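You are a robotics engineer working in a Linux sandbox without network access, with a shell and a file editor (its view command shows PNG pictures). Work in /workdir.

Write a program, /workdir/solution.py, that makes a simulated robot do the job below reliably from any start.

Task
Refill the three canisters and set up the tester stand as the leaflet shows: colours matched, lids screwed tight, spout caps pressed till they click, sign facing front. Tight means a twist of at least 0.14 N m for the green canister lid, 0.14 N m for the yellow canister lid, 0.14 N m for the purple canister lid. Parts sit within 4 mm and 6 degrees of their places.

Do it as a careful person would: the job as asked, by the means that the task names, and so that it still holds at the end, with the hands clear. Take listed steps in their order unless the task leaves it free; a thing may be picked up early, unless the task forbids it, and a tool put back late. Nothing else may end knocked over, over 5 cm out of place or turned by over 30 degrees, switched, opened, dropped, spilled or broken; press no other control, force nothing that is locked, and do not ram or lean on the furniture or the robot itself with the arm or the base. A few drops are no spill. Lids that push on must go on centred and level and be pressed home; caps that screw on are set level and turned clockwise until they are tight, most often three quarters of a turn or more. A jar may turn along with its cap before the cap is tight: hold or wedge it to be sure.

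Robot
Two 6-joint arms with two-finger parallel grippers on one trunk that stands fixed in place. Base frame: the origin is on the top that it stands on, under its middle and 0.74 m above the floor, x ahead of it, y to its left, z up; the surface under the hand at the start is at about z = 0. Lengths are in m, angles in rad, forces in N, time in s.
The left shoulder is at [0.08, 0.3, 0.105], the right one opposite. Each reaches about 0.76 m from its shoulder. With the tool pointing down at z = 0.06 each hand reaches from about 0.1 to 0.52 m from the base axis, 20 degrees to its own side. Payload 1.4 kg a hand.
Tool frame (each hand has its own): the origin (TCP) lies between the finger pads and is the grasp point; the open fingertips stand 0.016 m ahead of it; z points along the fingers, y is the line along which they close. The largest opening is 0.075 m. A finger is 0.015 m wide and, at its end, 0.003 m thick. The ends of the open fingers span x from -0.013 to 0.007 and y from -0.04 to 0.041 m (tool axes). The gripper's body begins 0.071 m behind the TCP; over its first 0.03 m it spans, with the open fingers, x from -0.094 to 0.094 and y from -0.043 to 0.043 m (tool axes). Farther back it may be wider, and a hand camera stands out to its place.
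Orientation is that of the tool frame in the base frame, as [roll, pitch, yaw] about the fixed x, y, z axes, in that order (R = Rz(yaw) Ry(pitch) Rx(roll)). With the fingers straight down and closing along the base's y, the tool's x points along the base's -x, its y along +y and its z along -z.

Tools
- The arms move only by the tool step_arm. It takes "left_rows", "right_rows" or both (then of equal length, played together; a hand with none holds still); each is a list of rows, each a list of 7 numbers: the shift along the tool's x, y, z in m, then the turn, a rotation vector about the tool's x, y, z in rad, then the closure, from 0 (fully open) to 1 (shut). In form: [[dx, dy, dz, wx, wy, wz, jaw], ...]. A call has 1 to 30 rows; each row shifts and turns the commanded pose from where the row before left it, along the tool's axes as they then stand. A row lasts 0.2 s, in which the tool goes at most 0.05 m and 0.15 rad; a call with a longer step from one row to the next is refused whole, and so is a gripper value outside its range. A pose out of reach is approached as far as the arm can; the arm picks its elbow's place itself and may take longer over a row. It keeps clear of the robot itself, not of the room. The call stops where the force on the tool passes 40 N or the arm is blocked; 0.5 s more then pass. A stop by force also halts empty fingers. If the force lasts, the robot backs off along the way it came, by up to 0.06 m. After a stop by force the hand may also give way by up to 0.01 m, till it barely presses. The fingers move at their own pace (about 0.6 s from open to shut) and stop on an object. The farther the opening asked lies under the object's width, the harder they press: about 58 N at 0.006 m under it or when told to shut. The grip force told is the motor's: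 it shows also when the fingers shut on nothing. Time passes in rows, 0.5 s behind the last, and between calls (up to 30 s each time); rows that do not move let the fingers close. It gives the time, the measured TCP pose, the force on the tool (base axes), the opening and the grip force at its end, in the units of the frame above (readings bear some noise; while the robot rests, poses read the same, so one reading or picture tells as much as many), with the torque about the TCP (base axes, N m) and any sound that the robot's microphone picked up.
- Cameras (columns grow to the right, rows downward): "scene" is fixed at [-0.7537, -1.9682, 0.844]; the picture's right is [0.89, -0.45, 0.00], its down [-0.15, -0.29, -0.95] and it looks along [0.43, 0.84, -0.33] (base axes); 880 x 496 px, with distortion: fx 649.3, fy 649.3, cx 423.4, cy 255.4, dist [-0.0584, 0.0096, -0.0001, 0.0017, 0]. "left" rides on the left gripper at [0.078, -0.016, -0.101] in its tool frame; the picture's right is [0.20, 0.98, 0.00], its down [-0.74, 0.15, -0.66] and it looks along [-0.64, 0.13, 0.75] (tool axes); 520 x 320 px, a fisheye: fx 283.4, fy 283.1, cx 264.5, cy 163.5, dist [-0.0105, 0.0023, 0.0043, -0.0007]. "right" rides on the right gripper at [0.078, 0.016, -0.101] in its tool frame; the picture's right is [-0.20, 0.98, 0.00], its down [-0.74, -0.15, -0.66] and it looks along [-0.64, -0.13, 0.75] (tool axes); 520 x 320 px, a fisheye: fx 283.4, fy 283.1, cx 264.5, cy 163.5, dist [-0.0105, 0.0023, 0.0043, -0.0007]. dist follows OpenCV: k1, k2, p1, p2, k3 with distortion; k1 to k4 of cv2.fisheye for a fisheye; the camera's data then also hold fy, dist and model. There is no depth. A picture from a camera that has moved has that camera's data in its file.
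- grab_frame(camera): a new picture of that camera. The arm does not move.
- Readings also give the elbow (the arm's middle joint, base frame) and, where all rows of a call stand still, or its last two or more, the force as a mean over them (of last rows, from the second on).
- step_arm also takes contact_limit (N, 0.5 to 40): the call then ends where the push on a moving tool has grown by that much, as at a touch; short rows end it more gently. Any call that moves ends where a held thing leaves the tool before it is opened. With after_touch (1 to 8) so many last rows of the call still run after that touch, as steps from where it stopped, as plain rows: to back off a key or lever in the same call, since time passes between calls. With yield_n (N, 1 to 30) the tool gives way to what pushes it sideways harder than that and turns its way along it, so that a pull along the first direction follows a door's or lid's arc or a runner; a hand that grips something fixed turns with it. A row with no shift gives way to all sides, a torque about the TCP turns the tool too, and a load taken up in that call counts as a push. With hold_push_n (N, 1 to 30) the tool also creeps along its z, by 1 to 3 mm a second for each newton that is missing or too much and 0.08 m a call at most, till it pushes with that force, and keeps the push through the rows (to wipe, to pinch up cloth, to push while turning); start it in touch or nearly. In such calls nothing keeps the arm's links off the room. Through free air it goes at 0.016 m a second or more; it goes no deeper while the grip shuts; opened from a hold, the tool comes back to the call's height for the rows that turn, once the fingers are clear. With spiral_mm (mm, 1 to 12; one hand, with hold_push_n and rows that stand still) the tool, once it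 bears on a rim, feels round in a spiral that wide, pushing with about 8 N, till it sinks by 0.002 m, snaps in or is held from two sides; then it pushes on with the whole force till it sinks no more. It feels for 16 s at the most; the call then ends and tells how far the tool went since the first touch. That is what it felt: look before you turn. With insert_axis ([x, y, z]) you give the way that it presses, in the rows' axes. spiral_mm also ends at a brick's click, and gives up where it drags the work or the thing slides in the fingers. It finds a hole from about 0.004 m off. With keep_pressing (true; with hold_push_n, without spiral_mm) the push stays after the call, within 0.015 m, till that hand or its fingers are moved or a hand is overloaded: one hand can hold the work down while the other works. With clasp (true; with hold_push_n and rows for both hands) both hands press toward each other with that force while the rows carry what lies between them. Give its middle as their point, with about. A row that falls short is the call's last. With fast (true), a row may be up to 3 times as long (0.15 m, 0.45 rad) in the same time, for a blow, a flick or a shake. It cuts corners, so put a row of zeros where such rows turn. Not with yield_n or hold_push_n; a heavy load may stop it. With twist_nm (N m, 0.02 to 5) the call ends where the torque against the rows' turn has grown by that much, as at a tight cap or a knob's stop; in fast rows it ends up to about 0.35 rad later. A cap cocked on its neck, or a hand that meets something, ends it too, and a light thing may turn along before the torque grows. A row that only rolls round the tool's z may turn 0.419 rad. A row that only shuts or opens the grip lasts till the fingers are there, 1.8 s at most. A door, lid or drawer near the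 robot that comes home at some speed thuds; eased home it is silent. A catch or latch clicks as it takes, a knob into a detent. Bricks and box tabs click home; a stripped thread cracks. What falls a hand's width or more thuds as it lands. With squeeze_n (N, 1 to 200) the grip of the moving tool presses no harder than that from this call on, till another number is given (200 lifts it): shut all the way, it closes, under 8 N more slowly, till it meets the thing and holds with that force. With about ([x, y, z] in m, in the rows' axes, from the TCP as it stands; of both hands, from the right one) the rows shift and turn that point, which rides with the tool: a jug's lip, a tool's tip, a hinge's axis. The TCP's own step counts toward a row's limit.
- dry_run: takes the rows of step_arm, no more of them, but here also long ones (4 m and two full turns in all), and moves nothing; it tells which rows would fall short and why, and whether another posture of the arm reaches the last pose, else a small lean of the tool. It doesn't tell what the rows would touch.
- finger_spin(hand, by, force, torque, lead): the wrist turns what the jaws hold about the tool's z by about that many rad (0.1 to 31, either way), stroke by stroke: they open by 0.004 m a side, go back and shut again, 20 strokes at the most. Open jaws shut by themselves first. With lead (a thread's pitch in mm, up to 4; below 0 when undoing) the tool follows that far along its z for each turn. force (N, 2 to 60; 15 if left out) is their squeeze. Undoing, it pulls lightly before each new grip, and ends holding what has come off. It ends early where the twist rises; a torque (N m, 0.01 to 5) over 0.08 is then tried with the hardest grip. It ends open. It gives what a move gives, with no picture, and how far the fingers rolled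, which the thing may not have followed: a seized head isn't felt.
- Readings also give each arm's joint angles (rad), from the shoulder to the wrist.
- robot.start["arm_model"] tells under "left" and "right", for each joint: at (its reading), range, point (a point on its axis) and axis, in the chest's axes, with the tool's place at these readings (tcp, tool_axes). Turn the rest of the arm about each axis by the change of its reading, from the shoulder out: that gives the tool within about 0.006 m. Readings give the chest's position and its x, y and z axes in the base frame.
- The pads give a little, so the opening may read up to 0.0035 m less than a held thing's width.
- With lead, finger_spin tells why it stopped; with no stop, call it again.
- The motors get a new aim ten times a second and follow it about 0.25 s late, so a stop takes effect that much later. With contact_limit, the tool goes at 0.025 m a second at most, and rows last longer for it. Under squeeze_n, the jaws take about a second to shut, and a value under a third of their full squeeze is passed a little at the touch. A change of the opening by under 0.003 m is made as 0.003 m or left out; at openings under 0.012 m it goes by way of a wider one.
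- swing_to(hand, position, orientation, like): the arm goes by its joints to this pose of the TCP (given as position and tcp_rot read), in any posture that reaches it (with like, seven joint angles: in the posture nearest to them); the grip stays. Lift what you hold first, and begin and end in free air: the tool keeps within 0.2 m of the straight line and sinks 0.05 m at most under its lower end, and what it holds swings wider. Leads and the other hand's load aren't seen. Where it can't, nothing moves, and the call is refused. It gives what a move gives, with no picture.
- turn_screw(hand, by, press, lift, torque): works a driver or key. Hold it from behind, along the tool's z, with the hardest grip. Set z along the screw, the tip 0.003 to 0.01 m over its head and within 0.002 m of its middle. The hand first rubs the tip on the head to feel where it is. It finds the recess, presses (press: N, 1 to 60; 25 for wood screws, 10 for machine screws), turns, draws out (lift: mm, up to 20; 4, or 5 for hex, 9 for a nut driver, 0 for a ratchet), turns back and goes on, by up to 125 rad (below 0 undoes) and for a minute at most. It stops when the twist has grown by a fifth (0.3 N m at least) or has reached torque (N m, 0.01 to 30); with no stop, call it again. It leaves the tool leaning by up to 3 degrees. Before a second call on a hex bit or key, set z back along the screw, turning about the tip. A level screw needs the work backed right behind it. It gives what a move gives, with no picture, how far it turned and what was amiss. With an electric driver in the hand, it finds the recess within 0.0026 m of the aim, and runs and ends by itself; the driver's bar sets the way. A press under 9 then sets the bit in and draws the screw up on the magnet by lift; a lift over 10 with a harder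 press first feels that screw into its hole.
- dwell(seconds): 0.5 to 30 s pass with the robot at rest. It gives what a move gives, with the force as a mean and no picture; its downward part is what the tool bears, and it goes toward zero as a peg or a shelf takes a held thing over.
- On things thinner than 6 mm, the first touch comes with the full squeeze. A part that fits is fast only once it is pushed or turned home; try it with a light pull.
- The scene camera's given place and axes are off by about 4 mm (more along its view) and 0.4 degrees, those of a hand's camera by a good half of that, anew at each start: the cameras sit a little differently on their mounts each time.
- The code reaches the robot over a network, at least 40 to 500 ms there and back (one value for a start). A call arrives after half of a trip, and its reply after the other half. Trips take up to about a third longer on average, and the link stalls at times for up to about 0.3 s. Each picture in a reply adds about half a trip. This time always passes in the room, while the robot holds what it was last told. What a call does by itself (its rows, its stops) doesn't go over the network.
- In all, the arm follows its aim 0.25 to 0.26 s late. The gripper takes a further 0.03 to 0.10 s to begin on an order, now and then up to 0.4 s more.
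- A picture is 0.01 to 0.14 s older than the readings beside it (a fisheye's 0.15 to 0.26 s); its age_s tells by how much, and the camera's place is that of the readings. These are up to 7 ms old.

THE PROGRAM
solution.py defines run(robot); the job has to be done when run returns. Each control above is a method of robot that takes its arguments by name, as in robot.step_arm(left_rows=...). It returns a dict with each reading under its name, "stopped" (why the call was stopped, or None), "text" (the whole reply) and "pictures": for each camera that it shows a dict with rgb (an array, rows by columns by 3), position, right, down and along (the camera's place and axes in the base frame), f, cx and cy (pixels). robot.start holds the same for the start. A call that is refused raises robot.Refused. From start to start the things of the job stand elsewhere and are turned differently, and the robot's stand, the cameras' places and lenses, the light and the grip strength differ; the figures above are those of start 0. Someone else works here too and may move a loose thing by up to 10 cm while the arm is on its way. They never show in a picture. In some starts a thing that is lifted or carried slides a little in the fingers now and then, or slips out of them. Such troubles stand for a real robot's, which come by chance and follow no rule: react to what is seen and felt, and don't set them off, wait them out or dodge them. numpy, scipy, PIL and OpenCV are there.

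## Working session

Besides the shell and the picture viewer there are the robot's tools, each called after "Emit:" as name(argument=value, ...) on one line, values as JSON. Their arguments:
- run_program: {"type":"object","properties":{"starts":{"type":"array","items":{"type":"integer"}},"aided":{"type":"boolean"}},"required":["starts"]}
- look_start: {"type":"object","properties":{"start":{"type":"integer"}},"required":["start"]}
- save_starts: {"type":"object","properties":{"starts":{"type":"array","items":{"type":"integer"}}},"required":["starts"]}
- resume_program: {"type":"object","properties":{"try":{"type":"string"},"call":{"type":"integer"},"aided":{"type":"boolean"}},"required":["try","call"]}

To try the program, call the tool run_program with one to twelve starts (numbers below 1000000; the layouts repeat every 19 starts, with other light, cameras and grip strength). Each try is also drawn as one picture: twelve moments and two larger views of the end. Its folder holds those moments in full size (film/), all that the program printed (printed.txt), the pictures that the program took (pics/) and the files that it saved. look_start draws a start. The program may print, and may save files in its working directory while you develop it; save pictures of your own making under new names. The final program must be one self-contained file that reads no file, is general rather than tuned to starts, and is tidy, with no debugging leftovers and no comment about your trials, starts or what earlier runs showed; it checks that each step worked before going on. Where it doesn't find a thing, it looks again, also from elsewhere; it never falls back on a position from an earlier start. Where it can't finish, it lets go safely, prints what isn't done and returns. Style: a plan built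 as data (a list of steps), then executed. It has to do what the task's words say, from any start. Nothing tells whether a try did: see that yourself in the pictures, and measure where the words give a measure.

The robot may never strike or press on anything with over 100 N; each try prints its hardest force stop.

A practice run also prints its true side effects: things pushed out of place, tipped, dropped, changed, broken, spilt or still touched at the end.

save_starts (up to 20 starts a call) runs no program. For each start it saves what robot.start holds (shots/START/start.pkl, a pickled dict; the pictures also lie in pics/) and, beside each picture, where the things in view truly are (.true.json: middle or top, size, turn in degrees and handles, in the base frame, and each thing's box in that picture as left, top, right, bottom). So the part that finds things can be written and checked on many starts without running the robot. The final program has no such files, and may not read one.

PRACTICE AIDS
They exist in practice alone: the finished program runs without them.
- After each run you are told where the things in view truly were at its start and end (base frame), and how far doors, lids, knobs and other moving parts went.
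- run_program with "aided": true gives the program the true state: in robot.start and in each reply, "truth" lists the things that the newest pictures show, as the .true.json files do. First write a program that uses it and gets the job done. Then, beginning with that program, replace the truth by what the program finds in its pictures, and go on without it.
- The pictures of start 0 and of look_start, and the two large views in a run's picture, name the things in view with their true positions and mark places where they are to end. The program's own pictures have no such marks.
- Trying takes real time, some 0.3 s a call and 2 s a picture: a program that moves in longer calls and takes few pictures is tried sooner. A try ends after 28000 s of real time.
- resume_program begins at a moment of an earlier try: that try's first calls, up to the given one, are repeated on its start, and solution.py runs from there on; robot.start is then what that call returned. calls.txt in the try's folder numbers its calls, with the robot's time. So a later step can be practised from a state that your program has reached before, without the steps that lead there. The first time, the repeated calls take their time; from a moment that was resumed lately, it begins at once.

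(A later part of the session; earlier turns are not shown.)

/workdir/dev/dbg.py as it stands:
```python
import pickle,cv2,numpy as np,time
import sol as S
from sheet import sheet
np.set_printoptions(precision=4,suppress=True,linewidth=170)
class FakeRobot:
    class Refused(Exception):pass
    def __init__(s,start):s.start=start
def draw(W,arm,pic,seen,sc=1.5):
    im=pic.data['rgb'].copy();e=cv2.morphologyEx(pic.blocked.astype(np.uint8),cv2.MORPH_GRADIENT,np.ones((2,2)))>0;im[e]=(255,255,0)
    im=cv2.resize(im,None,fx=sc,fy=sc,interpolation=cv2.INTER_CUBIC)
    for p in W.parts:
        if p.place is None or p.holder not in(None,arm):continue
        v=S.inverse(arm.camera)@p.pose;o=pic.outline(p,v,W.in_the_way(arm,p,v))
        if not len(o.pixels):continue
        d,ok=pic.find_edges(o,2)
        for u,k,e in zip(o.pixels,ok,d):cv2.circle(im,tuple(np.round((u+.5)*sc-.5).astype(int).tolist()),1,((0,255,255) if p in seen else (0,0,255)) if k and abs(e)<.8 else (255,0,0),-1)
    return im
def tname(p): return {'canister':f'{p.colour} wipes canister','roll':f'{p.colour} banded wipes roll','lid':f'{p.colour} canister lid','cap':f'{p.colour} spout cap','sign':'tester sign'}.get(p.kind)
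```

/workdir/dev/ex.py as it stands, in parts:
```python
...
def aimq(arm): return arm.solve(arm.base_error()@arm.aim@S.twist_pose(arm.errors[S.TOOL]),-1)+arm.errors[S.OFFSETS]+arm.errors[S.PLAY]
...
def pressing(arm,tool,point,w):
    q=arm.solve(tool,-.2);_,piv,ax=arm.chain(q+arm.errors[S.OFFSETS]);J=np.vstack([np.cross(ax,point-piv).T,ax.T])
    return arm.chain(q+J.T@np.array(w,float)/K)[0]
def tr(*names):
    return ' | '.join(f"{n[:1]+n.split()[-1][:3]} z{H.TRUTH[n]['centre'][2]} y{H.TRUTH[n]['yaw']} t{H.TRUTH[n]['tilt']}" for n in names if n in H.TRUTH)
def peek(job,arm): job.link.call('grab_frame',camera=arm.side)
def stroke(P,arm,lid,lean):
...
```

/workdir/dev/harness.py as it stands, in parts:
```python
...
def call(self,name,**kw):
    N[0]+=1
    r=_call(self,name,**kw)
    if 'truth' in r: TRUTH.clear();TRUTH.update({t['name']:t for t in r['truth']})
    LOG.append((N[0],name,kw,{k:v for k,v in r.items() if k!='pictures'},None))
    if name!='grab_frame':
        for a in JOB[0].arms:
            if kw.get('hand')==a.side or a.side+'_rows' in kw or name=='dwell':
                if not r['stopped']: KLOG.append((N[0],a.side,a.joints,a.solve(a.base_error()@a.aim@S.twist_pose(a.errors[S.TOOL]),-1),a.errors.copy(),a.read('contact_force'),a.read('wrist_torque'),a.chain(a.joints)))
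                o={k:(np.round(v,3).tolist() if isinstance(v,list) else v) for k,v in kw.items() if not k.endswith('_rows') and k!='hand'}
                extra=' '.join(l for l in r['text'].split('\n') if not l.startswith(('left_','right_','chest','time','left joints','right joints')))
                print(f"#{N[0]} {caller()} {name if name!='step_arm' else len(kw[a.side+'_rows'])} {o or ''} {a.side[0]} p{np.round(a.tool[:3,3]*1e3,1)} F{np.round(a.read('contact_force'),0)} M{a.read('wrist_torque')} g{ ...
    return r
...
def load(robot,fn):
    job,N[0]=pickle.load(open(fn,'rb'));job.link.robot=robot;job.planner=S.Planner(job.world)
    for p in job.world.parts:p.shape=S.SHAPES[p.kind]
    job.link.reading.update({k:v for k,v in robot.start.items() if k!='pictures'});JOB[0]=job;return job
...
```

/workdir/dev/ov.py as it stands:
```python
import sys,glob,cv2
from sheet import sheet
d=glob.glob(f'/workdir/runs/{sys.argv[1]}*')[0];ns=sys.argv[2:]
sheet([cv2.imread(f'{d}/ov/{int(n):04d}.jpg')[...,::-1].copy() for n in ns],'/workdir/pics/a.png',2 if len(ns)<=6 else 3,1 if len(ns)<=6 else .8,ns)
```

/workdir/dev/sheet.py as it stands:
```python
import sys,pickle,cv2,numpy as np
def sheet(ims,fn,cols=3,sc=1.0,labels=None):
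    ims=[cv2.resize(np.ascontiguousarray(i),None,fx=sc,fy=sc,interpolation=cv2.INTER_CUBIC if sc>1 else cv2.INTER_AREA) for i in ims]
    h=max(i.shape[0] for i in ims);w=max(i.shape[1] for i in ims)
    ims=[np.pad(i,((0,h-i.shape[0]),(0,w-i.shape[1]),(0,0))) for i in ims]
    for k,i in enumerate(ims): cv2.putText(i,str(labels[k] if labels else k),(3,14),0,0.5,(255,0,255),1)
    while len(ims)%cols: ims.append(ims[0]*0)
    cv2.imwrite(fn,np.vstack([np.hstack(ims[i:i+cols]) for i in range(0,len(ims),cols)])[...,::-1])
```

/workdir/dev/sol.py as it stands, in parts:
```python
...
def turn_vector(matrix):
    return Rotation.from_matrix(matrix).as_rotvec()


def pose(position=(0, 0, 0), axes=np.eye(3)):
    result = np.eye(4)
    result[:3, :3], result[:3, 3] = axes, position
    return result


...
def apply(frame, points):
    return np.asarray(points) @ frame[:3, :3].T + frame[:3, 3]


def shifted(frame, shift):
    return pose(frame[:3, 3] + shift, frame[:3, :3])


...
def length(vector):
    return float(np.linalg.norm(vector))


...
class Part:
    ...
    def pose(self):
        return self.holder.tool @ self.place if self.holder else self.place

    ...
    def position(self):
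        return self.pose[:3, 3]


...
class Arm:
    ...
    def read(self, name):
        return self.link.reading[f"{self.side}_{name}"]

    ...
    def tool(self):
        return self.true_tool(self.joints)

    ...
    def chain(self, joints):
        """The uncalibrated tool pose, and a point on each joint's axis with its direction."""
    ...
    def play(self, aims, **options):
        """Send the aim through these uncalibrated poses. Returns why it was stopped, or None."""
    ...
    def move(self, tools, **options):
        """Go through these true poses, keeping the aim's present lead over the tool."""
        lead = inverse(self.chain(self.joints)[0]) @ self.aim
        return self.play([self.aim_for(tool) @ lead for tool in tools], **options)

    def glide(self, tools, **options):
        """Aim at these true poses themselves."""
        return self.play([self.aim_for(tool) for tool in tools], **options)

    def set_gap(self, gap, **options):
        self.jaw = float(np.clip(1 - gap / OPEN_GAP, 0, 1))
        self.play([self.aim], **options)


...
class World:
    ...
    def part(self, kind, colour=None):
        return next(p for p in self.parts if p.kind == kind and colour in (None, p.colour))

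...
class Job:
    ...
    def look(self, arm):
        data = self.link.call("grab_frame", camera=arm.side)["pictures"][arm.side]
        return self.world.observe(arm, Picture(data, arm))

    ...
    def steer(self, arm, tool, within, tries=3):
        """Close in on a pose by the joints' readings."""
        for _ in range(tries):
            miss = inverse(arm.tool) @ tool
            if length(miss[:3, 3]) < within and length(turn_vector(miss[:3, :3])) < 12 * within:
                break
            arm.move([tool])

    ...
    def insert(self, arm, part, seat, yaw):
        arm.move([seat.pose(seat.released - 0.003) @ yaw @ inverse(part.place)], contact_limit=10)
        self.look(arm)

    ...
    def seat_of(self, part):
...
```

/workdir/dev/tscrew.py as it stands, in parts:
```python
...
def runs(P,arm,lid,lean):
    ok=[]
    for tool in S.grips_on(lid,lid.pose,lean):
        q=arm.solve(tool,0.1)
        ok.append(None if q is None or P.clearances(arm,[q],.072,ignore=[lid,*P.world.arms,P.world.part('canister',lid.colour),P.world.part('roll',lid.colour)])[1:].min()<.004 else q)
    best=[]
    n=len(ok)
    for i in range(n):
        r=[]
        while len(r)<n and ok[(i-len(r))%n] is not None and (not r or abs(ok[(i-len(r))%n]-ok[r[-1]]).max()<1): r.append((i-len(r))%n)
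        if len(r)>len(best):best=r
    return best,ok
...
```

```bash
cd /workdir/runs/014_start5; grep -E "^W|look|set_gap|click|crack" trace.txt | cut -c1-170 | sed 's/  */ /g'
```

```text
#225 look l d0.0/0.09 [ sta glid ycan rsig] seat[-1.5 0.9 3.8] tilt[-0.5 -0.1] held[-0.4 -0. 6.6] true[0.334, 0.127, 0.11] tilt2
#226 set_gap 1 l p[328.8 128.9 117.9] F[ 0. -1. 0.] M[0.03, 0.02, -0.01] g74.5/0.0 
#227 look l d1.9/0.30 [ sta glid ycan rsig] seat[1.6 0.2 2.7] tilt[-0.5 -0.1] true[0.336, 0.124, 0.109] tilt0
#229 look l d1.2/0.29 [ sta glid ylid plid rsig] seat[ 1.8 -0.7 2.1] tilt[0.2 0.3] true[0.336, 0.124, 0.109] tilt0
#232 set_gap 1 {'squeeze_n': 45} l p[329.7 128.6 118.1] F[ 2. -1. -0.] M[0.0, 0.02, 0.04] g60.5/43.1 
W 8 [ 3.47 -2.15 -5.36 0.58 0.87 -0.2 ] miss [-0.7 1.6 -1.4] [0.2 0.1 0.3] glid z0.109 y159.0 t0 | gcan z0.056 y-119.0 t0
W 8 [ 4.04 -1.23 -5.32 0.42 0.96 -0.31] miss [-0.5 0.4 -1.3] [0.2 0. 0.7] glid z0.109 y144.0 t0 | gcan z0.056 y-120.0 t0
W 8 [ 1.86 -1.49 -6.24 0.37 0.45 -0.23] miss [ 0.5 1. -1.2] [0.1 0.1 0.9] glid z0.108 y130.0 t0 | gcan z0.056 y-120.0 t0
W 8 [ 3.57 -3.38 -4.6 0.85 0.85 -0.34] miss [ 0.8 1.4 -1.9] [-0.2 0.1 1.2] glid z0.108 y114.0 t0 | gcan z0.056 y-120.0 t0
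W 8 [ 4.73 -2.65 -4.46 0.71 1.1 -0.34] miss [ 0.5 0.1 -1.6] [-0.1 -0.1 1.1] glid z0.108 y100.0 t0 | gcan z0.056 y-121.0 t0
W 8 [ 7.89 -4.9 -2.53 1.26 1.83 -0.4 ] miss [ 0.2 0.2 -1.6] [-0.3 -0.2 1.2] glid z0.108 y85.0 t1 | gcan z0.056 y-122.0 t1
W 8 [ 4.99 -3.71 -3.81 0.91 1.16 -0.27] miss [ 0.6 -0.2 -2.1] [-0.4 -0.1 1.2] glid z0.108 y70.0 t0 | gcan z0.056 y-123.0 t0
W 8 [ 4.01 -3.24 -4.5 0.78 0.95 -0.16] miss [ 0.5 -0.3 -1.8] [-0.4 -0. 0.9] glid z0.108 y54.0 t0 | gcan z0.056 y-123.0 t0
W 8 [ 1.03 -1.39 -6.16 0.37 0.26 -0.17] miss [ 0.5 -1.2 -1.9] [-0.5 0.1 1.1] glid z0.108 y39.0 t0 | gcan z0.056 y-124.0 t0
W 8 [-4.48 2.09 -9.4 -0.38 -1.06 -0.25] miss [ 0.8 -1.9 -1.9] [-0.7 0.5 1.1] glid z0.107 y25.0 t1 | gcan z0.056 y-124.0 t0
W 8 [-5.12 2.6 -9.58 -0.53 -1.24 -0.31] miss [ 0.2 -1.1 -2.4] [-0.4 0.7 1.2] glid z0.107 y9.0 t0 | gcan z0.056 y-125.0 t0
W 8 [-10.92 7.4 -13.56 -1.55 -2.74 -0.54] miss [ 0.6 -2.1 -2.1] [-0.3 1. 1.1] glid z0.107 y-5.0 t1 | gcan z0.056 y-125.0 t1
W 8 [ -9.18 6.07 -12.19 -1.27 -2.35 -0.53] miss [ 0.3 -1.8 -2.7] [-0.4 1.1 1.1] glid z0.107 y-21.0 t1 | gcan z0.056 y-126.0 t0
W 8 [ -6.58 6.09 -11.03 -1.25 -1.8 -0.54] miss [-1.1 -2.4 -3.1] [-0.2 1.1 1.2] glid z0.107 y-35.0 t0 | gcan z0.056 y-126.0 t0
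W 8 [ -4.74 5.63 -10.19 -1.15 -1.37 -0.5 ] miss [-1.5 -2.4 -3. ] [-0.1 0.9 1. ] glid z0.106 y-50.0 t0 | gcan z0.056 y-126.0 t0
W 8 [-3.08 4.24 -8.84 -0.92 -0.92 -0.31] miss [-2. -1.1 -3.6] [0.3 1. 0.3] glid z0.106 y-66.0 t0 | gcan z0.056 y-127.0 t0
#266 set_gap 1 l p[331.3 126.7 115.8] F[ 0. -2. 1.] M[0.01, 0.06, 0.06] g74.9/0.1 
#267 look l d1.3/0.26 [ sta glid ylid ycan pcan gcap pcap rsig] seat[1.7 0.5 1. ] tilt[0.2 0.3] true[0.336, 0.126, 0.106] tilt0
#270 look l d1.3/0.29 [ sta glid ylid plid rsig] seat[0.9 0.1 0.7] tilt[0.2 0.3] true[0.336, 0.126, 0.106] tilt0
#272 set_gap 1 {'squeeze_n': 45} l p[329.9 128.2 115.2] F[ 1. -1. -0.] M[0.02, 0.0, 0.04] g60.5/41.3 
W 20 [ 3.93 -2.36 -15.45 0.71 1.03 -0.18] miss [-0.3 1.8 -4.2] [0.4 0.2 0. ] glid z0.106 y-67.0 t0 | gcan z0.056 y-127.0 t0
W 20 [ -2.95 1.7 -19.46 -0.44 -0.66 0.01] miss [ 0.9 1.1 -4.2] [0.7 0.5 0.7] glid z0.106 y-81.0 t0 | gcan z0.056 y-127.0 t0
W 20 [ 1.9 -1.79 -16.72 0.48 0.5 -0.23] miss [ 1.2 1.2 -3.6] [0.2 0.2 0.9] glid z0.106 y-96.0 t0 | gcan z0.056 y-127.0 t0
W 20 [ 2.7 -1.44 -16.02 0.43 0.64 -0.29] miss [ 0.9 0.5 -4.6] [0.3 0.3 1.1] glid z0.106 y-110.0 t0 | gcan z0.056 y-128.0 t0
W 20 [ 2.96 -1.95 -15.99 0.54 0.71 -0.26] miss [ 1.5 -0.1 -4.1] [0. 0.1 1. ] glid z0.106 y-126.0 t0 | gcan z0.056 y-128.0 t0
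W 20 [ 3.68 -2.78 -15.25 0.69 0.88 -0.26] miss [ 1.7 0.3 -4.6] [0. 0. 1.1] glid z0.105 y-141.0 t0 | gcan z0.056 y-128.0 t0
W 20 [ 1.72 -1.79 -16.24 0.43 0.44 -0.22] miss [ 1.7 -0.3 -4.7] [-0.1 0.1 1.2] glid z0.105 y-155.0 t0 | gcan z0.056 y-128.0 t0
W 20 [ 2.64 -2.23 -15.82 0.53 0.66 -0.18] miss [ 1.5 -0.9 -4.6] [-0.2 0.1 1.1] glid z0.105 y-171.0 t0 | gcan z0.056 y-129.0 t0
W 20 [ -0.75 0.34 -18.05 -0.02 -0.13 -0.15] miss [ 1.2 -1.9 -4.2] [-0.3 0.2 0.9] glid z0.105 y174.0 t0 | gcan z0.056 y-129.0 t0
W 20 [ -2.82 1.01 -18.68 -0.18 -0.6 -0.21] miss [ 1. -1.8 -4.9] [-0.4 0.6 1.1] glid z0.105 y159.0 t0 | gcan z0.056 y-129.0 t0
W 20 [ -4.26 2.7 -19.82 -0.5 -0.96 -0.28] miss [ 0.9 -2.6 -4.7] [-0.5 0.6 1.1] glid z0.105 y144.0 t0 | gcan z0.056 y-130.0 t0
W 20 [ -4.39 3.2 -19.49 -0.62 -1. -0.32] miss [ 0.3 -2.5 -5.6] [-0.3 0.8 1.1] glid z0.104 y129.0 t0 | gcan z0.056 y-130.0 t0
W 20 [ -3.18 2.4 -19.03 -0.44 -0.71 -0.28] miss [ 0.1 -2.3 -5.2] [-0.4 0.7 0.9] glid z0.104 y114.0 t0 | gcan z0.056 y-130.0 t0
W 20 [ -1. 1.1 -17.41 -0.13 -0.17 -0.19] miss [-0.8 -2.3 -5.9] [-0.4 0.9 0.8] glid z0.104 y99.0 t0 | gcan z0.056 y-130.0 t0
W 20 [ -1.43 1.05 -17.46 -0.14 -0.25 -0.2 ] miss [-1. -1.5 -6.1] [-0.3 1. 0.9] glid z0.104 y84.0 t0 | gcan z0.056 y-131.0 t0
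W 20 [ -3.49 3.52 -18.78 -0.72 -0.82 -0.42] miss [-1.6 -0.2 -6.5] [0.3 1.3 1.4] glid z0.104 y69.0 t0 | gcan z0.056 y-132.0 t0
#306 set_gap 1 l p[330.2 127.2 112.6] F[ 1. -0. -0.] M[0.04, 0.01, 0.02] g74.9/0.1 
#307 look l d0.6/0.11 [ sta ylid ycan pcan gcap pcap rsig] seat[0.8 0.2 0.7] tilt[0.2 0.3] true[0.336, 0.126, 0.104] tilt0
#310 look l d1.2/0.11 [ sta glid ylid plid rsig] seat[0.9 0. 0.2] tilt[0.2 0.3] true[0.336, 0.126, 0.104] tilt0
#312 set_gap 1 {'squeeze_n': 45} l p[328.7 126.2 116.1] F[1. 0. 0.] M[0.0, 0.02, 0.0] g60.5/40.7 
W 20 [ 0.34 -0. -18.56 0. 0.09 -0.07] miss [-0.6 1.6 -2.8] [0.6 0.4 0.3] glid z0.104 y69.0 t0 | gcan z0.056 y-133.0 t0
W 20 [ 0.27 0.72 -18.82 -0.17 0.05 -0.31] miss [ 0.5 1.3 -2.7] [0.7 0.4 1.8] glid z0.104 y55.0 t0 | gcan z0.056 y-143.0 t0
W 20 [ 4.58 -1.49 -16.48 0.48 1.03 -0.49] miss [-0.5 0.6 -2.5] [0.3 0.3 1.8] glid z0.104 y40.0 t0 | gcan z0.056 y-157.0 t0
W 20 [ 0.53 0.19 -18.7 -0.02 0.07 -0.3 ] miss [-0.3 0.1 -2.2] [0.3 0.6 1.8] glid z0.104 y25.0 t0 | gcan z0.056 y-171.0 t0
W 20 [ 5.18 -3.48 -15.85 0.85 1.15 -0.5 ] miss [-0.6 1. -2.3] [-0. 0.4 2. ] glid z0.104 y10.0 t0 | gcan z0.056 y174.0 t0
W 20 [ -1.18 0.01 -19.18 -0.05 -0.31 -0.29] miss [-0.6 0.5 -2.4] [0.2 0.8 2. ] glid z0.104 y-5.0 t0 | gcan z0.056 y159.0 t0
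W 20 [ -0.99 0.41 -19.51 -0.13 -0.26 -0.3 ] miss [-0.8 0.1 -1.9] [0.2 0.6 2. ] glid z0.104 y-20.0 t0 | gcan z0.056 y144.0 t0
W 20 [ 2.17 -1.79 -17.74 0.39 0.46 -0.32] miss [-1.4 0.1 -1.8] [-0.1 0.5 2. ] glid z0.104 y-35.0 t0 | gcan z0.056 y129.0 t0
W 20 [ -3.24 0.98 -20.26 -0.25 -0.75 -0.31] miss [-0.6 0.1 -2.4] [-0.1 0.8 1.9] glid z0.104 y-50.0 t0 | gcan z0.056 y114.0 t0
W 20 [ -7.76 5.33 -23.16 -1.16 -1.81 -0.46] miss [-0.2 -0.9 -2.4] [0.1 0.8 2.1] glid z0.104 y-65.0 t0 | gcan z0.056 y100.0 t0
W 20 [ -4.42 2.57 -21.29 -0.58 -1.04 -0.47] miss [-0.7 0. -2.2] [-0.1 0.7 2.4] glid z0.104 y-79.0 t0 | gcan z0.056 y85.0 t0
W 20 [ -1.95 0.92 -19.82 -0.18 -0.44 -0.38] miss [-0.5 -0.3 -2.3] [-0.3 0.5 2.1] glid z0.104 y-94.0 t0 | gcan z0.056 y70.0 t0
W 20 [ -4.67 3.98 -21.59 -0.82 -1.16 -0.54] miss [-0.5 -0.9 -2.5] [-0.2 0.6 2.1] glid z0.104 y-110.0 t0 | gcan z0.056 y55.0 t0
W 20 [ -6.17 4.33 -22.2 -0.92 -1.54 -0.58] miss [-0.3 -0.4 -2.8] [-0.2 0.9 2. ] glid z0.104 y-125.0 t0 | gcan z0.056 y40.0 t0
W 20 [ -4.49 3.71 -21.56 -0.76 -1.19 -0.48] miss [-0.8 -0.8 -2.6] [-0.3 0.9 1.6] glid z0.104 y-140.0 t0 | gcan z0.056 y25.0 t0
W 20 [ -2.2 2.6 -19.91 -0.5 -0.58 -0.4 ] miss [-1.2 -0.3 -3.3] [-0.1 0.8 1.6] glid z0.104 y-155.0 t0 | gcan z0.056 y9.0 t0
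#346 set_gap 1 l p[331.2 128.4 115.4] F[ 1. -1. -0.] M[0.0, -0.04, 0.05] g74.9/0.1 
#348 look l d0.6/0.13 [ sta glid ylid ycan pcan gcap pcap rsig] seat[ 1.1 0.2 -0.1] tilt[0.2 0.3] true[0.336, 0.125, 0.104] tilt0
```

```bash
cd /workdir/dev; cat > /tmp/k3.py <<'E'
import sys;sys.path.insert(0,'/workdir/dev')
from dbg import *
import glob
K=pickle.load(open(f'/workdir/runs/{sys.argv[1]}/klog.pkl','rb'))
for n,side,q,qa,err,F,M,(T,piv,ax) in K:
    if qa is None:continue
    qa=qa+err[S.OFFSETS]+err[S.PLAY];J=np.vstack([np.cross(ax,T[:3,3]-piv).T,ax.T]);tau=-J.T@np.r_[F,M]
    print(n,((qa-q)*1e3).round(0),'t6 %.2f'%tau[5],np.round(F),M[2])
E
python3 /tmp/k3.py 014_start5 | sed 's/  */ /g' | awk 'NR%2==0'
```

```text
228 [ -4. -19. 14. -9. 2. 10.] t6 -0.13 [ 3. -1. 1.] -0.02
231 [-6. -9. 1. -9. 3. -6.] t6 0.02 [-0. -1. 1.] -0.02
233 [ 2. 33. 17. 6. 31. -3.] t6 0.02 [-1. 0. 8.] 0.0
237 [ 4. 30. 18. -11. 31. -12.] t6 0.07 [-3. 1. 5.] 0.07
241 [ 3. 33. 12. -18. 23. -17.] t6 0.06 [-2. 2. 6.] 0.03
245 [ 5. 33. 9. -22. 14. -16.] t6 0.00 [-5. 2. 5.] 0.05
249 [ 5. 28. 16. -25. 3. -16.] t6 -0.07 [ 1. -0. 7.] 0.09
253 [ 6. 19. 27. -28. -7. -15.] t6 -0.07 [ 1. -2. 9.] 0.11
257 [ 6. 12. 36. -21. -13. -14.] t6 0.05 [ 2. -3. 9.] 0.09
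261 [ -3. 15. 33. -2. -20. -21.] t6 0.07 [ 2. -1. 9.] 0.05
265 [ -2. -13. 7. -7. 3. -7.] t6 -0.05 [-0. -0. 0.] 0.05
268 [ 0. -38. 34. -9. 4. 142.] t6 -0.14 [ 3. -2. 2.] -0.04
271 [ 1. -18. 7. -6. 5. 4.] t6 -0.07 [ 2. -1. 1.] -0.03
273 [ 2. 73. 50. 19. 77. 3.] t6 0.05 [-2. 1. 17.] 0.03
277 [ 5. 70. 49. -24. 77. -10.] t6 0.05 [-3. 1. 16.] 0.05
281 [ 3. 71. 44. -53. 56. -14.] t6 -0.05 [-3. 1. 17.] 0.12
285 [ 5. 68. 42. -70. 24. -16.] t6 -0.05 [-3. 1. 17.] 0.08
289 [ 2. 66. 48. -74. -10. -15.] t6 -0.05 [-1. 0. 18.] 0.05
293 [ 4. 61. 55. -61. -39. -17.] t6 -0.07 [ 0. -1. 19.] 0.09
297 [ 2. 60. 57. -29. -63. -16.] t6 -0.02 [ 1. -2. 18.] 0.09
301 [ 2. 61. 57. 12. -68. -14.] t6 0.01 [ 1. -2. 17.] 0.08
305 [ -4. -14. 2. 1. 0. -14.] t6 0.03 [ 0. -0. -0.] 0.0
308 [ 0. -38. 33. -8. 4. 138.] t6 -0.12 [ 3. -1. 2.] -0.04
311 [ -3. -15. 6. -3. 3. -3.] t6 -0.12 [ 3. -1. 0.] 0.0
313 [ 0. 70. 59. 6. 75. -3.] t6 -0.02 [-0. 0. 17.] 0.02
317 [ 1. 75. 47. -32. 76. -29.] t6 -0.08 [-4. -0. 16.] 0.17
321 [ 7. 77. 42. -64. 59. -28.] t6 -0.21 [-1. 0. 18.] 0.24
325 [ 4. 69. 50. -90. 24. -31.] t6 -0.16 [ 1. -0. 20.] 0.16
329 [ 8. 66. 53. -90. -8. -27.] t6 -0.20 [-2. 1. 17.] 0.19
333 [ 7. 65. 58. -74. -44. -36.] t6 -0.22 [ 2. -1. 20.] 0.3
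337 [ 3. 63. 64. -40. -68. -35.] t6 -0.20 [-1. 0. 20.] 0.19
341 [ 3. 62. 69. -1. -70. -27.] t6 -0.17 [-0. -0. 20.] 0.2
345 [ 1. -5. 6. -1. 0. -8.] t6 -0.03 [ 2. -1. 2.] 0.09
347 [ 1. -0. 2. -4. 1. -4.] t6 -0.14 [-3. 2. -2.] 0.01
```

```bash
cd /workdir/dev; grep -E "^#(268|228|308) " ../runs/014_start5/trace.txt | cut -c1-400; cat > /workdir/solution.py <<'E'
import sys;sys.path.insert(0,'/workdir/dev')
from ex import *
@guard
def run(robot):
    job=load(robot,'/workdir/runs/012_start5/ck0224.pkl');W=job.world;arm=job.arms[0];lid=H.FOCUS[0]=W.part('lid','green');can=W.part('canister','green')
    H.N[0]=346;arm.load=None;arm.jaw=0.;arm.aim=arm.chain(arm.joints)[0]
    W.put(lid,job.seat_of(lid).pose(),np.ones(6)*.001,support=can)
    for k,(F,L) in enumerate(((None,0),(4,0),(18,0),(32,0),(28,6),(28,10))):
        job.look(arm)
        place=S.pose([*(W.stand.pose@S.pose([0,.095,0]))[:2,3],lid.position[2]],np.eye(3));lid.place=place
        T=stroke(job.planner,arm,lid,0)[1:];c=S.apply(place,S.UP*.01)
        i=int(np.argmin([S.length(S.turn_vector(t[:3,:3]@arm.tool[:3,:3].T)) for t in T]))
        arm.glide(T[:i+1][::-1]);job.look(arm);job.steer(arm,T[0],.0015,2)
        if F: arm.set_gap(0,squeeze_n=45)
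        R=[]
        for t in T[::2]:
            s=arm.play([pressing(arm,t,c,[L,0,-(F or 0),0,L*-.04,0])])
            if s: print('W stop',s);break
            R.append([(aimq(arm)-arm.joints)[5]*1e3,arm.read('wrist_torque')[2],*arm.read('contact_force'),np.degrees(S.turn_vector(arm.tool[:3,:3]@t[:3,:3].T))[2]])
            if len(R)==5: peek(job,arm);mid=tr('green canister lid','green wipes canister')
        peek(job,arm);R=np.array(R)
        print('W',F,L,R[1:].mean(0).round(2),R[1:].std(0).round(2),R[:,4].max(),mid,'//',tr('green canister lid','green wipes canister'))
        arm.glide([T[::2][-1]]);arm.set_gap(.075)
    arm.move([S.shifted(arm.tool,S.UP*.04)]);job.look(arm)
E
```

```text
#228 glide 21 l p[329.9 124.9 115.8] F[ 3. -1. 1.] M[0.01, 0.03, -0.02] g74.5/0.2 
#268 glide 30 l p[329.3 125.8 113.7] F[ 3. -2. 2.] M[0.04, 0.04, -0.04] g74.9/0.1 
#308 glide 30 l p[329.7 125.7 113.3] F[ 3. -1. 2.] M[-0.03, 0.04, -0.04] g74.9/0.2 
```

Emit:
resume_program(try="014_start5", call=346, aided=true)

```text
start 5: the program ran to its end; ended at 689 s after 101 calls; force stops 0; side effects: none; picture: runs/015_start5/film.png
truly, at the start (base frame, m): green wipes canister middle [0.415, 0.334, 0.05], turned -91.0 degrees; green banded wipes roll middle [0.168, -0.121, 0.051], turned -60.0 degrees; yellow wipes canister middle [0.414, 0.424, 0.05], turned -52.0 degrees; yellow banded wipes roll middle [0.426, 0.036, 0.051], turned 80.0 degrees; purple wipes canister middle [0.452, 0.18, 0.05], turned -180.0 degrees; purple banded wipes roll middle [0.401, -0.269, 0.051], turned 162.0 degrees; tester sign middle [0.167, 0.059, 0.028], turned -100.0 degrees; green canister lid middle [0.305, 0.476, 0.012], turned -97.0 degrees; green spout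 cap middle [0.376, -0.166, 0.007], turned -164.0 degrees; yellow canister lid middle [0.207, 0.222, 0.012], turned -72.0 degrees; yellow spout cap middle [0.296, -0.166, 0.007], turned -12.0 degrees; purple canister lid middle [0.325, 0.333, 0.012], turned -84.0 degrees; purple spout cap middle [0.332, -0.317, 0.007], turned -108.0 degrees; black end cap middle [0.315, -0.525, 0.009], turned -98.0 degrees; tester stand leaflet middle [0.589, -0.08, 0.133], turned -91.0 degrees; slotted block middle [0.167, 0.059, 0.008], turned -100.0 degrees
truly, at the end (base frame, m): green wipes canister middle [0.337, 0.125, 0.056], turned -158.0 degrees; green banded wipes roll middle [0.338, 0.124, 0.061], turned -42.0 degrees; yellow wipes canister middle [0.336, 0.031, 0.056], turned -111.0 degrees; yellow banded wipes roll middle [0.335, 0.032, 0.061], turned 49.0 degrees; purple wipes canister middle [0.336, -0.066, 0.056], turned 136.0 degrees; purple banded wipes roll middle [0.094, -0.065, 0.051], turned 72.0 degrees; tester sign middle [0.167, 0.059, 0.028], turned -100.0 degrees; green canister lid middle [0.337, 0.125, 0.104], turned 33.0 degrees; green spout cap middle [0.376, -0.166, 0.007], turned -164.0 degrees; yellow canister lid middle [0.207, 0.222, 0.012], turned -72.0 degrees; yellow spout cap middle [0.296, -0.166, 0.007], turned -12.0 degrees; purple canister lid middle [0.325, 0.333, 0.012], turned -84.0 degrees; purple spout cap middle [0.332, -0.317, 0.007], turned -108.0 degrees; slotted block middle [0.167, 0.059, 0.008], turned -100.0 degrees; tester stand leaflet middle [0.589, -0.08, 0.133], turned -91.0 degrees; black end cap middle [0.315, -0.525, 0.009], turned -98.0 degrees
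ok 447
```

```bash
cd /workdir/runs/015_start5; grep -E "^W|click|crack" trace.txt | cut -c1-270 | sed 's/  */ /g'
```

```text
W None 0 [-3.54 0.03 0.33 -0.49 0.29 0.23] [1.19 0.01 1.85 1.58 1.24 0.12] 1.9 glid z0.104 y-156.0 t0 | gcan z0.056 y8.0 t0 // glid z0.104 y-156.0 t0 | gcan z0.056 y8.0 t0
W 4 0 [-11.5 0.08 -0.04 -0.26 4.33 0.62] [2.5 0.02 2.5 1.45 1.24 0.21] 6.1 glid z0.104 y85.0 t0 | gcan z0.056 y-110.0 t0 // glid z0.104 y-5.0 t1 | gcan z0.056 y159.0 t0
W 18 0 [-22.34 0.18 -0.6 -0.43 15.84 1.27] [2.97 0.02 1.69 1.18 1.51 0.25] 18.6 glid z0.104 y-124.0 t0 | gcan z0.056 y41.0 t0 // glid z0.104 y145.0 t0 | gcan z0.056 y-50.0 t0
W 32 0 [-32.8 0.27 -0.94 -0.54 26.99 1.86] [3.43 0.04 1.42 1.03 0.9 0.31] 28.1 glid z0.103 y26.0 t0 | gcan z0.056 y-162.0 t0 // glid z0.103 y-64.0 t0 | gcan z0.056 y108.0 t0
W 28 6 [-42.2 0.3 -6.51 0.49 25.73 2.08] [15.78 0.05 1.99 1.02 1.26 0.35] 27.3 glid z0.104 y176.0 t1 | gcan z0.056 y-12.0 t1 // glid z0.104 y85.0 t0 | gcan z0.056 y-103.0 t0
W stop stopped in row 4 (left hand): the held thing left the tool; the commanded pose is now the measured one
W 28 10 [-19.31 0.32 -11.85 2. 23.95 2.27] [11.53 0.01 0.55 0.1 0.45 0. ] 24.7 glid z0.104 y176.0 t1 | gcan z0.056 y-12.0 t1 // glid z0.104 y34.0 t0 | gcan z0.056 y-157.0 t0
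```

```bash
cd /workdir/runs/015_start5; tail -22 trace.txt | cut -c1-230 | sed 's/  */ /g'; cd /workdir/dev; python3 - <<'E'
import pickle
L=pickle.load(open('/workdir/runs/015_start5/log.pkl','rb'))
for n,name,kw,r,_ in L:
    if name=='grab_frame':
        T={t['name']:t for t in r['truth']}
        a,b=T.get('green canister lid'),T.get('green wipes canister')
        if a and b: print(n,r['time'],(a['yaw']-b['yaw'])%360,a['centre'],a['tilt'],r['left_finger_gap'])
E
```

```text
#427 4 l p[330.7 127.3 107.5] F[-4. -0. 27.] M[-0.04, 0.54, 0.27] g60.5/42.4 
#428 4 l p[329.4 127.2 107.4] F[-5. 1. 26.] M[0.08, 0.6, 0.29] g60.5/41.3 
#429 4 l p[328.1 128.3 104.7] F[-5. -1. 25.] M[0.07, 0.38, 0.29] g60.5/42.4 
W 28 6 [-42.2 0.3 -6.51 0.49 25.73 2.08] [15.78 0.05 1.99 1.02 1.26 0.35] 27.3 glid z0.104 y176.0 t1 | gcan z0.056 y-12.0 t1 // glid z0.104 y85.0 t0 | gcan z0.056 y-103.0 t0
#431 glide 2 l p[328.8 128.5 110.7] F[-1. 0. 1.] M[-0.04, -0.06, 0.06] g60.5/42.1 
#432 set_gap 1 l p[329.3 128. 110.8] F[ 0. -1. 0.] M[0.0, -0.02, 0.01] g74.9/0.0 
#433 look l d1.2/0.11 [ sta glid ylid ycan pcan gcap pcap rsig] seat[ 0.9 0.1 -3.2] tilt[0.2 0.3] true[0.336, 0.126, 0.104] tilt0
#434 glide 29 l p[325.6 126. 109. ] F[ 4. -2. 1.] M[0.02, 0.06, -0.03] g74.9/0.1 
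#435 look l d0.6/0.11 [ sta glid ylid plid ycan rsig] seat[ 0.9 0.1 -3.2] tilt[0.2 0.3] true[0.336, 0.126, 0.104] tilt0
#436 steer/move 1 l p[326.6 126.8 109.6] F[ 0. 0. -1.] M[-0.02, -0.01, -0.01] g74.9/0.0 
#437 steer/move 1 l p[327.1 126.9 111.6] F[ 2. -0. 0.] M[-0.02, 0.04, -0.04] g74.9/0.0 
#438 set_gap 1 {'squeeze_n': 45} l p[326.9 126.6 112.7] F[ 0. -1. 0.] M[-0.03, 0.01, 0.0] g60.5/41.9 
#439 2 l p[331.8 129.6 107.3] F[-12. -0. 25.] M[0.15, 0.56, 0.2] g60.8/42.1 
#440 4 l p[335. 129.9 105.8] F[-12. 2. 24.] M[0.16, 0.4, 0.32] g60.8/43.4 
#441 4 l p[342.1 127.2 106.8] F[-11. 2. 24.] M[0.1, 0.35, 0.31] g60.8/43.2 
#442 4 l p[404.5 111.5 59.4] F[ 2. -1. 0.] M[0.06, 0.01, 0.05] g0.0/0.0 stopped in row 4 (left hand): the held thing left the tool; the commanded pose is now the measured one
W stop stopped in row 4 (left hand): the held thing left the tool; the commanded pose is now the measured one
W 28 10 [-19.31 0.32 -11.85 2. 23.95 2.27] [11.53 0.01 0.55 0.1 0.45 0. ] 24.7 glid z0.104 y176.0 t1 | gcan z0.056 y-12.0 t1 // glid z0.104 y34.0 t0 | gcan z0.056 y-157.0 t0
#444 glide 15 l p[348.7 114.2 111.8] F[ 6. -3. 0.] M[-0.05, -0.02, 0.11] g0.0/0.1 
#445 set_gap 1 l p[366.1 87.4 122.4] F[ 6. -6. 0.] M[-0.07, 0.1, 0.07] g74.1/0.1 
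#446 move 1 l p[335.9 122.3 143.2] F[-1. 1. -1.] M[-0.07, -0.04, -0.05] g74.9/0.3 
#447 look l d1.2/0.45 [gcap ylid pcap rsig] seat[ 0.9 0.1 -3.2] tilt[0.2 0.3] true[0.337, 0.125, 0.104] tilt0Traceback (most recent call last):
  File "<stdin>", line 7, in <module>
KeyError: 'time'
```

```bash
cd /workdir/dev; python3 - <<'E'
import pickle
L=pickle.load(open('/workdir/runs/015_start5/log.pkl','rb'))
for n,name,kw,r,_ in L:
    if name=='grab_frame':
        T={t['name']:t for t in r['truth']}
        a,b=T.get('green canister lid'),T.get('green wipes canister')
        if a and b: print(n,(a['yaw']-b['yaw'])%360,end=' | ')
print(L[0][3].keys())
E
python3 ov.py 015_start5 433 435
```

```text
347 196.0 | 349 196.0 | 356 196.0 | 360 196.0 | 363 196.0 | 365 196.0 | 373 195.0 | 377 196.0 | 380 195.0 | 382 195.0 | 390 195.0 | 394 195.0 | 397 195.0 | 399 195.0 | 408 188.0 | 412 188.0 | 415 188.0 | 417 188.0 | 426 188.0 | 430 188.0 | 433 188.0 | 435 188.0 | 443 191.0 | 447 191.0 | dict_keys(['stopped', 'text', 'taken', 'truth'])
```

View /workdir/dev/pics/a.png

```text
The path /workdir/dev/pics/a.png does not exist. Please provide a valid path.
```

```bash
cd /workdir/dev; cat ov.py sheet.py; ls /workdir/pics | head
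```

```text
import sys,glob,cv2
from sheet import sheet
d=glob.glob(f'/workdir/runs/{sys.argv[1]}*')[0];ns=sys.argv[2:]
sheet([cv2.imread(f'{d}/ov/{int(n):04d}.jpg')[...,::-1].copy() for n in ns],'/workdir/pics/a.png',2 if len(ns)<=6 else 3,1 if len(ns)<=6 else .8,ns)
import sys,pickle,cv2,numpy as np
def sheet(ims,fn,cols=3,sc=1.0,labels=None):
    ims=[cv2.resize(np.ascontiguousarray(i),None,fx=sc,fy=sc,interpolation=cv2.INTER_CUBIC if sc>1 else cv2.INTER_AREA) for i in ims]
    h=max(i.shape[0] for i in ims);w=max(i.shape[1] for i in ims)
    ims=[np.pad(i,((0,h-i.shape[0]),(0,w-i.shape[1]),(0,0))) for i in ims]
    for k,i in enumerate(ims): cv2.putText(i,str(labels[k] if labels else k),(3,14),0,0.5,(255,0,255),1)
    while len(ims)%cols: ims.append(ims[0]*0)
    cv2.imwrite(fn,np.vstack([np.hstack(ims[i:i+cols]) for i in range(0,len(ims),cols)])[...,::-1])
a.png
b.png
sheet0.png
sheet12.png
sheet18.png
sheet6.png
z.png
```

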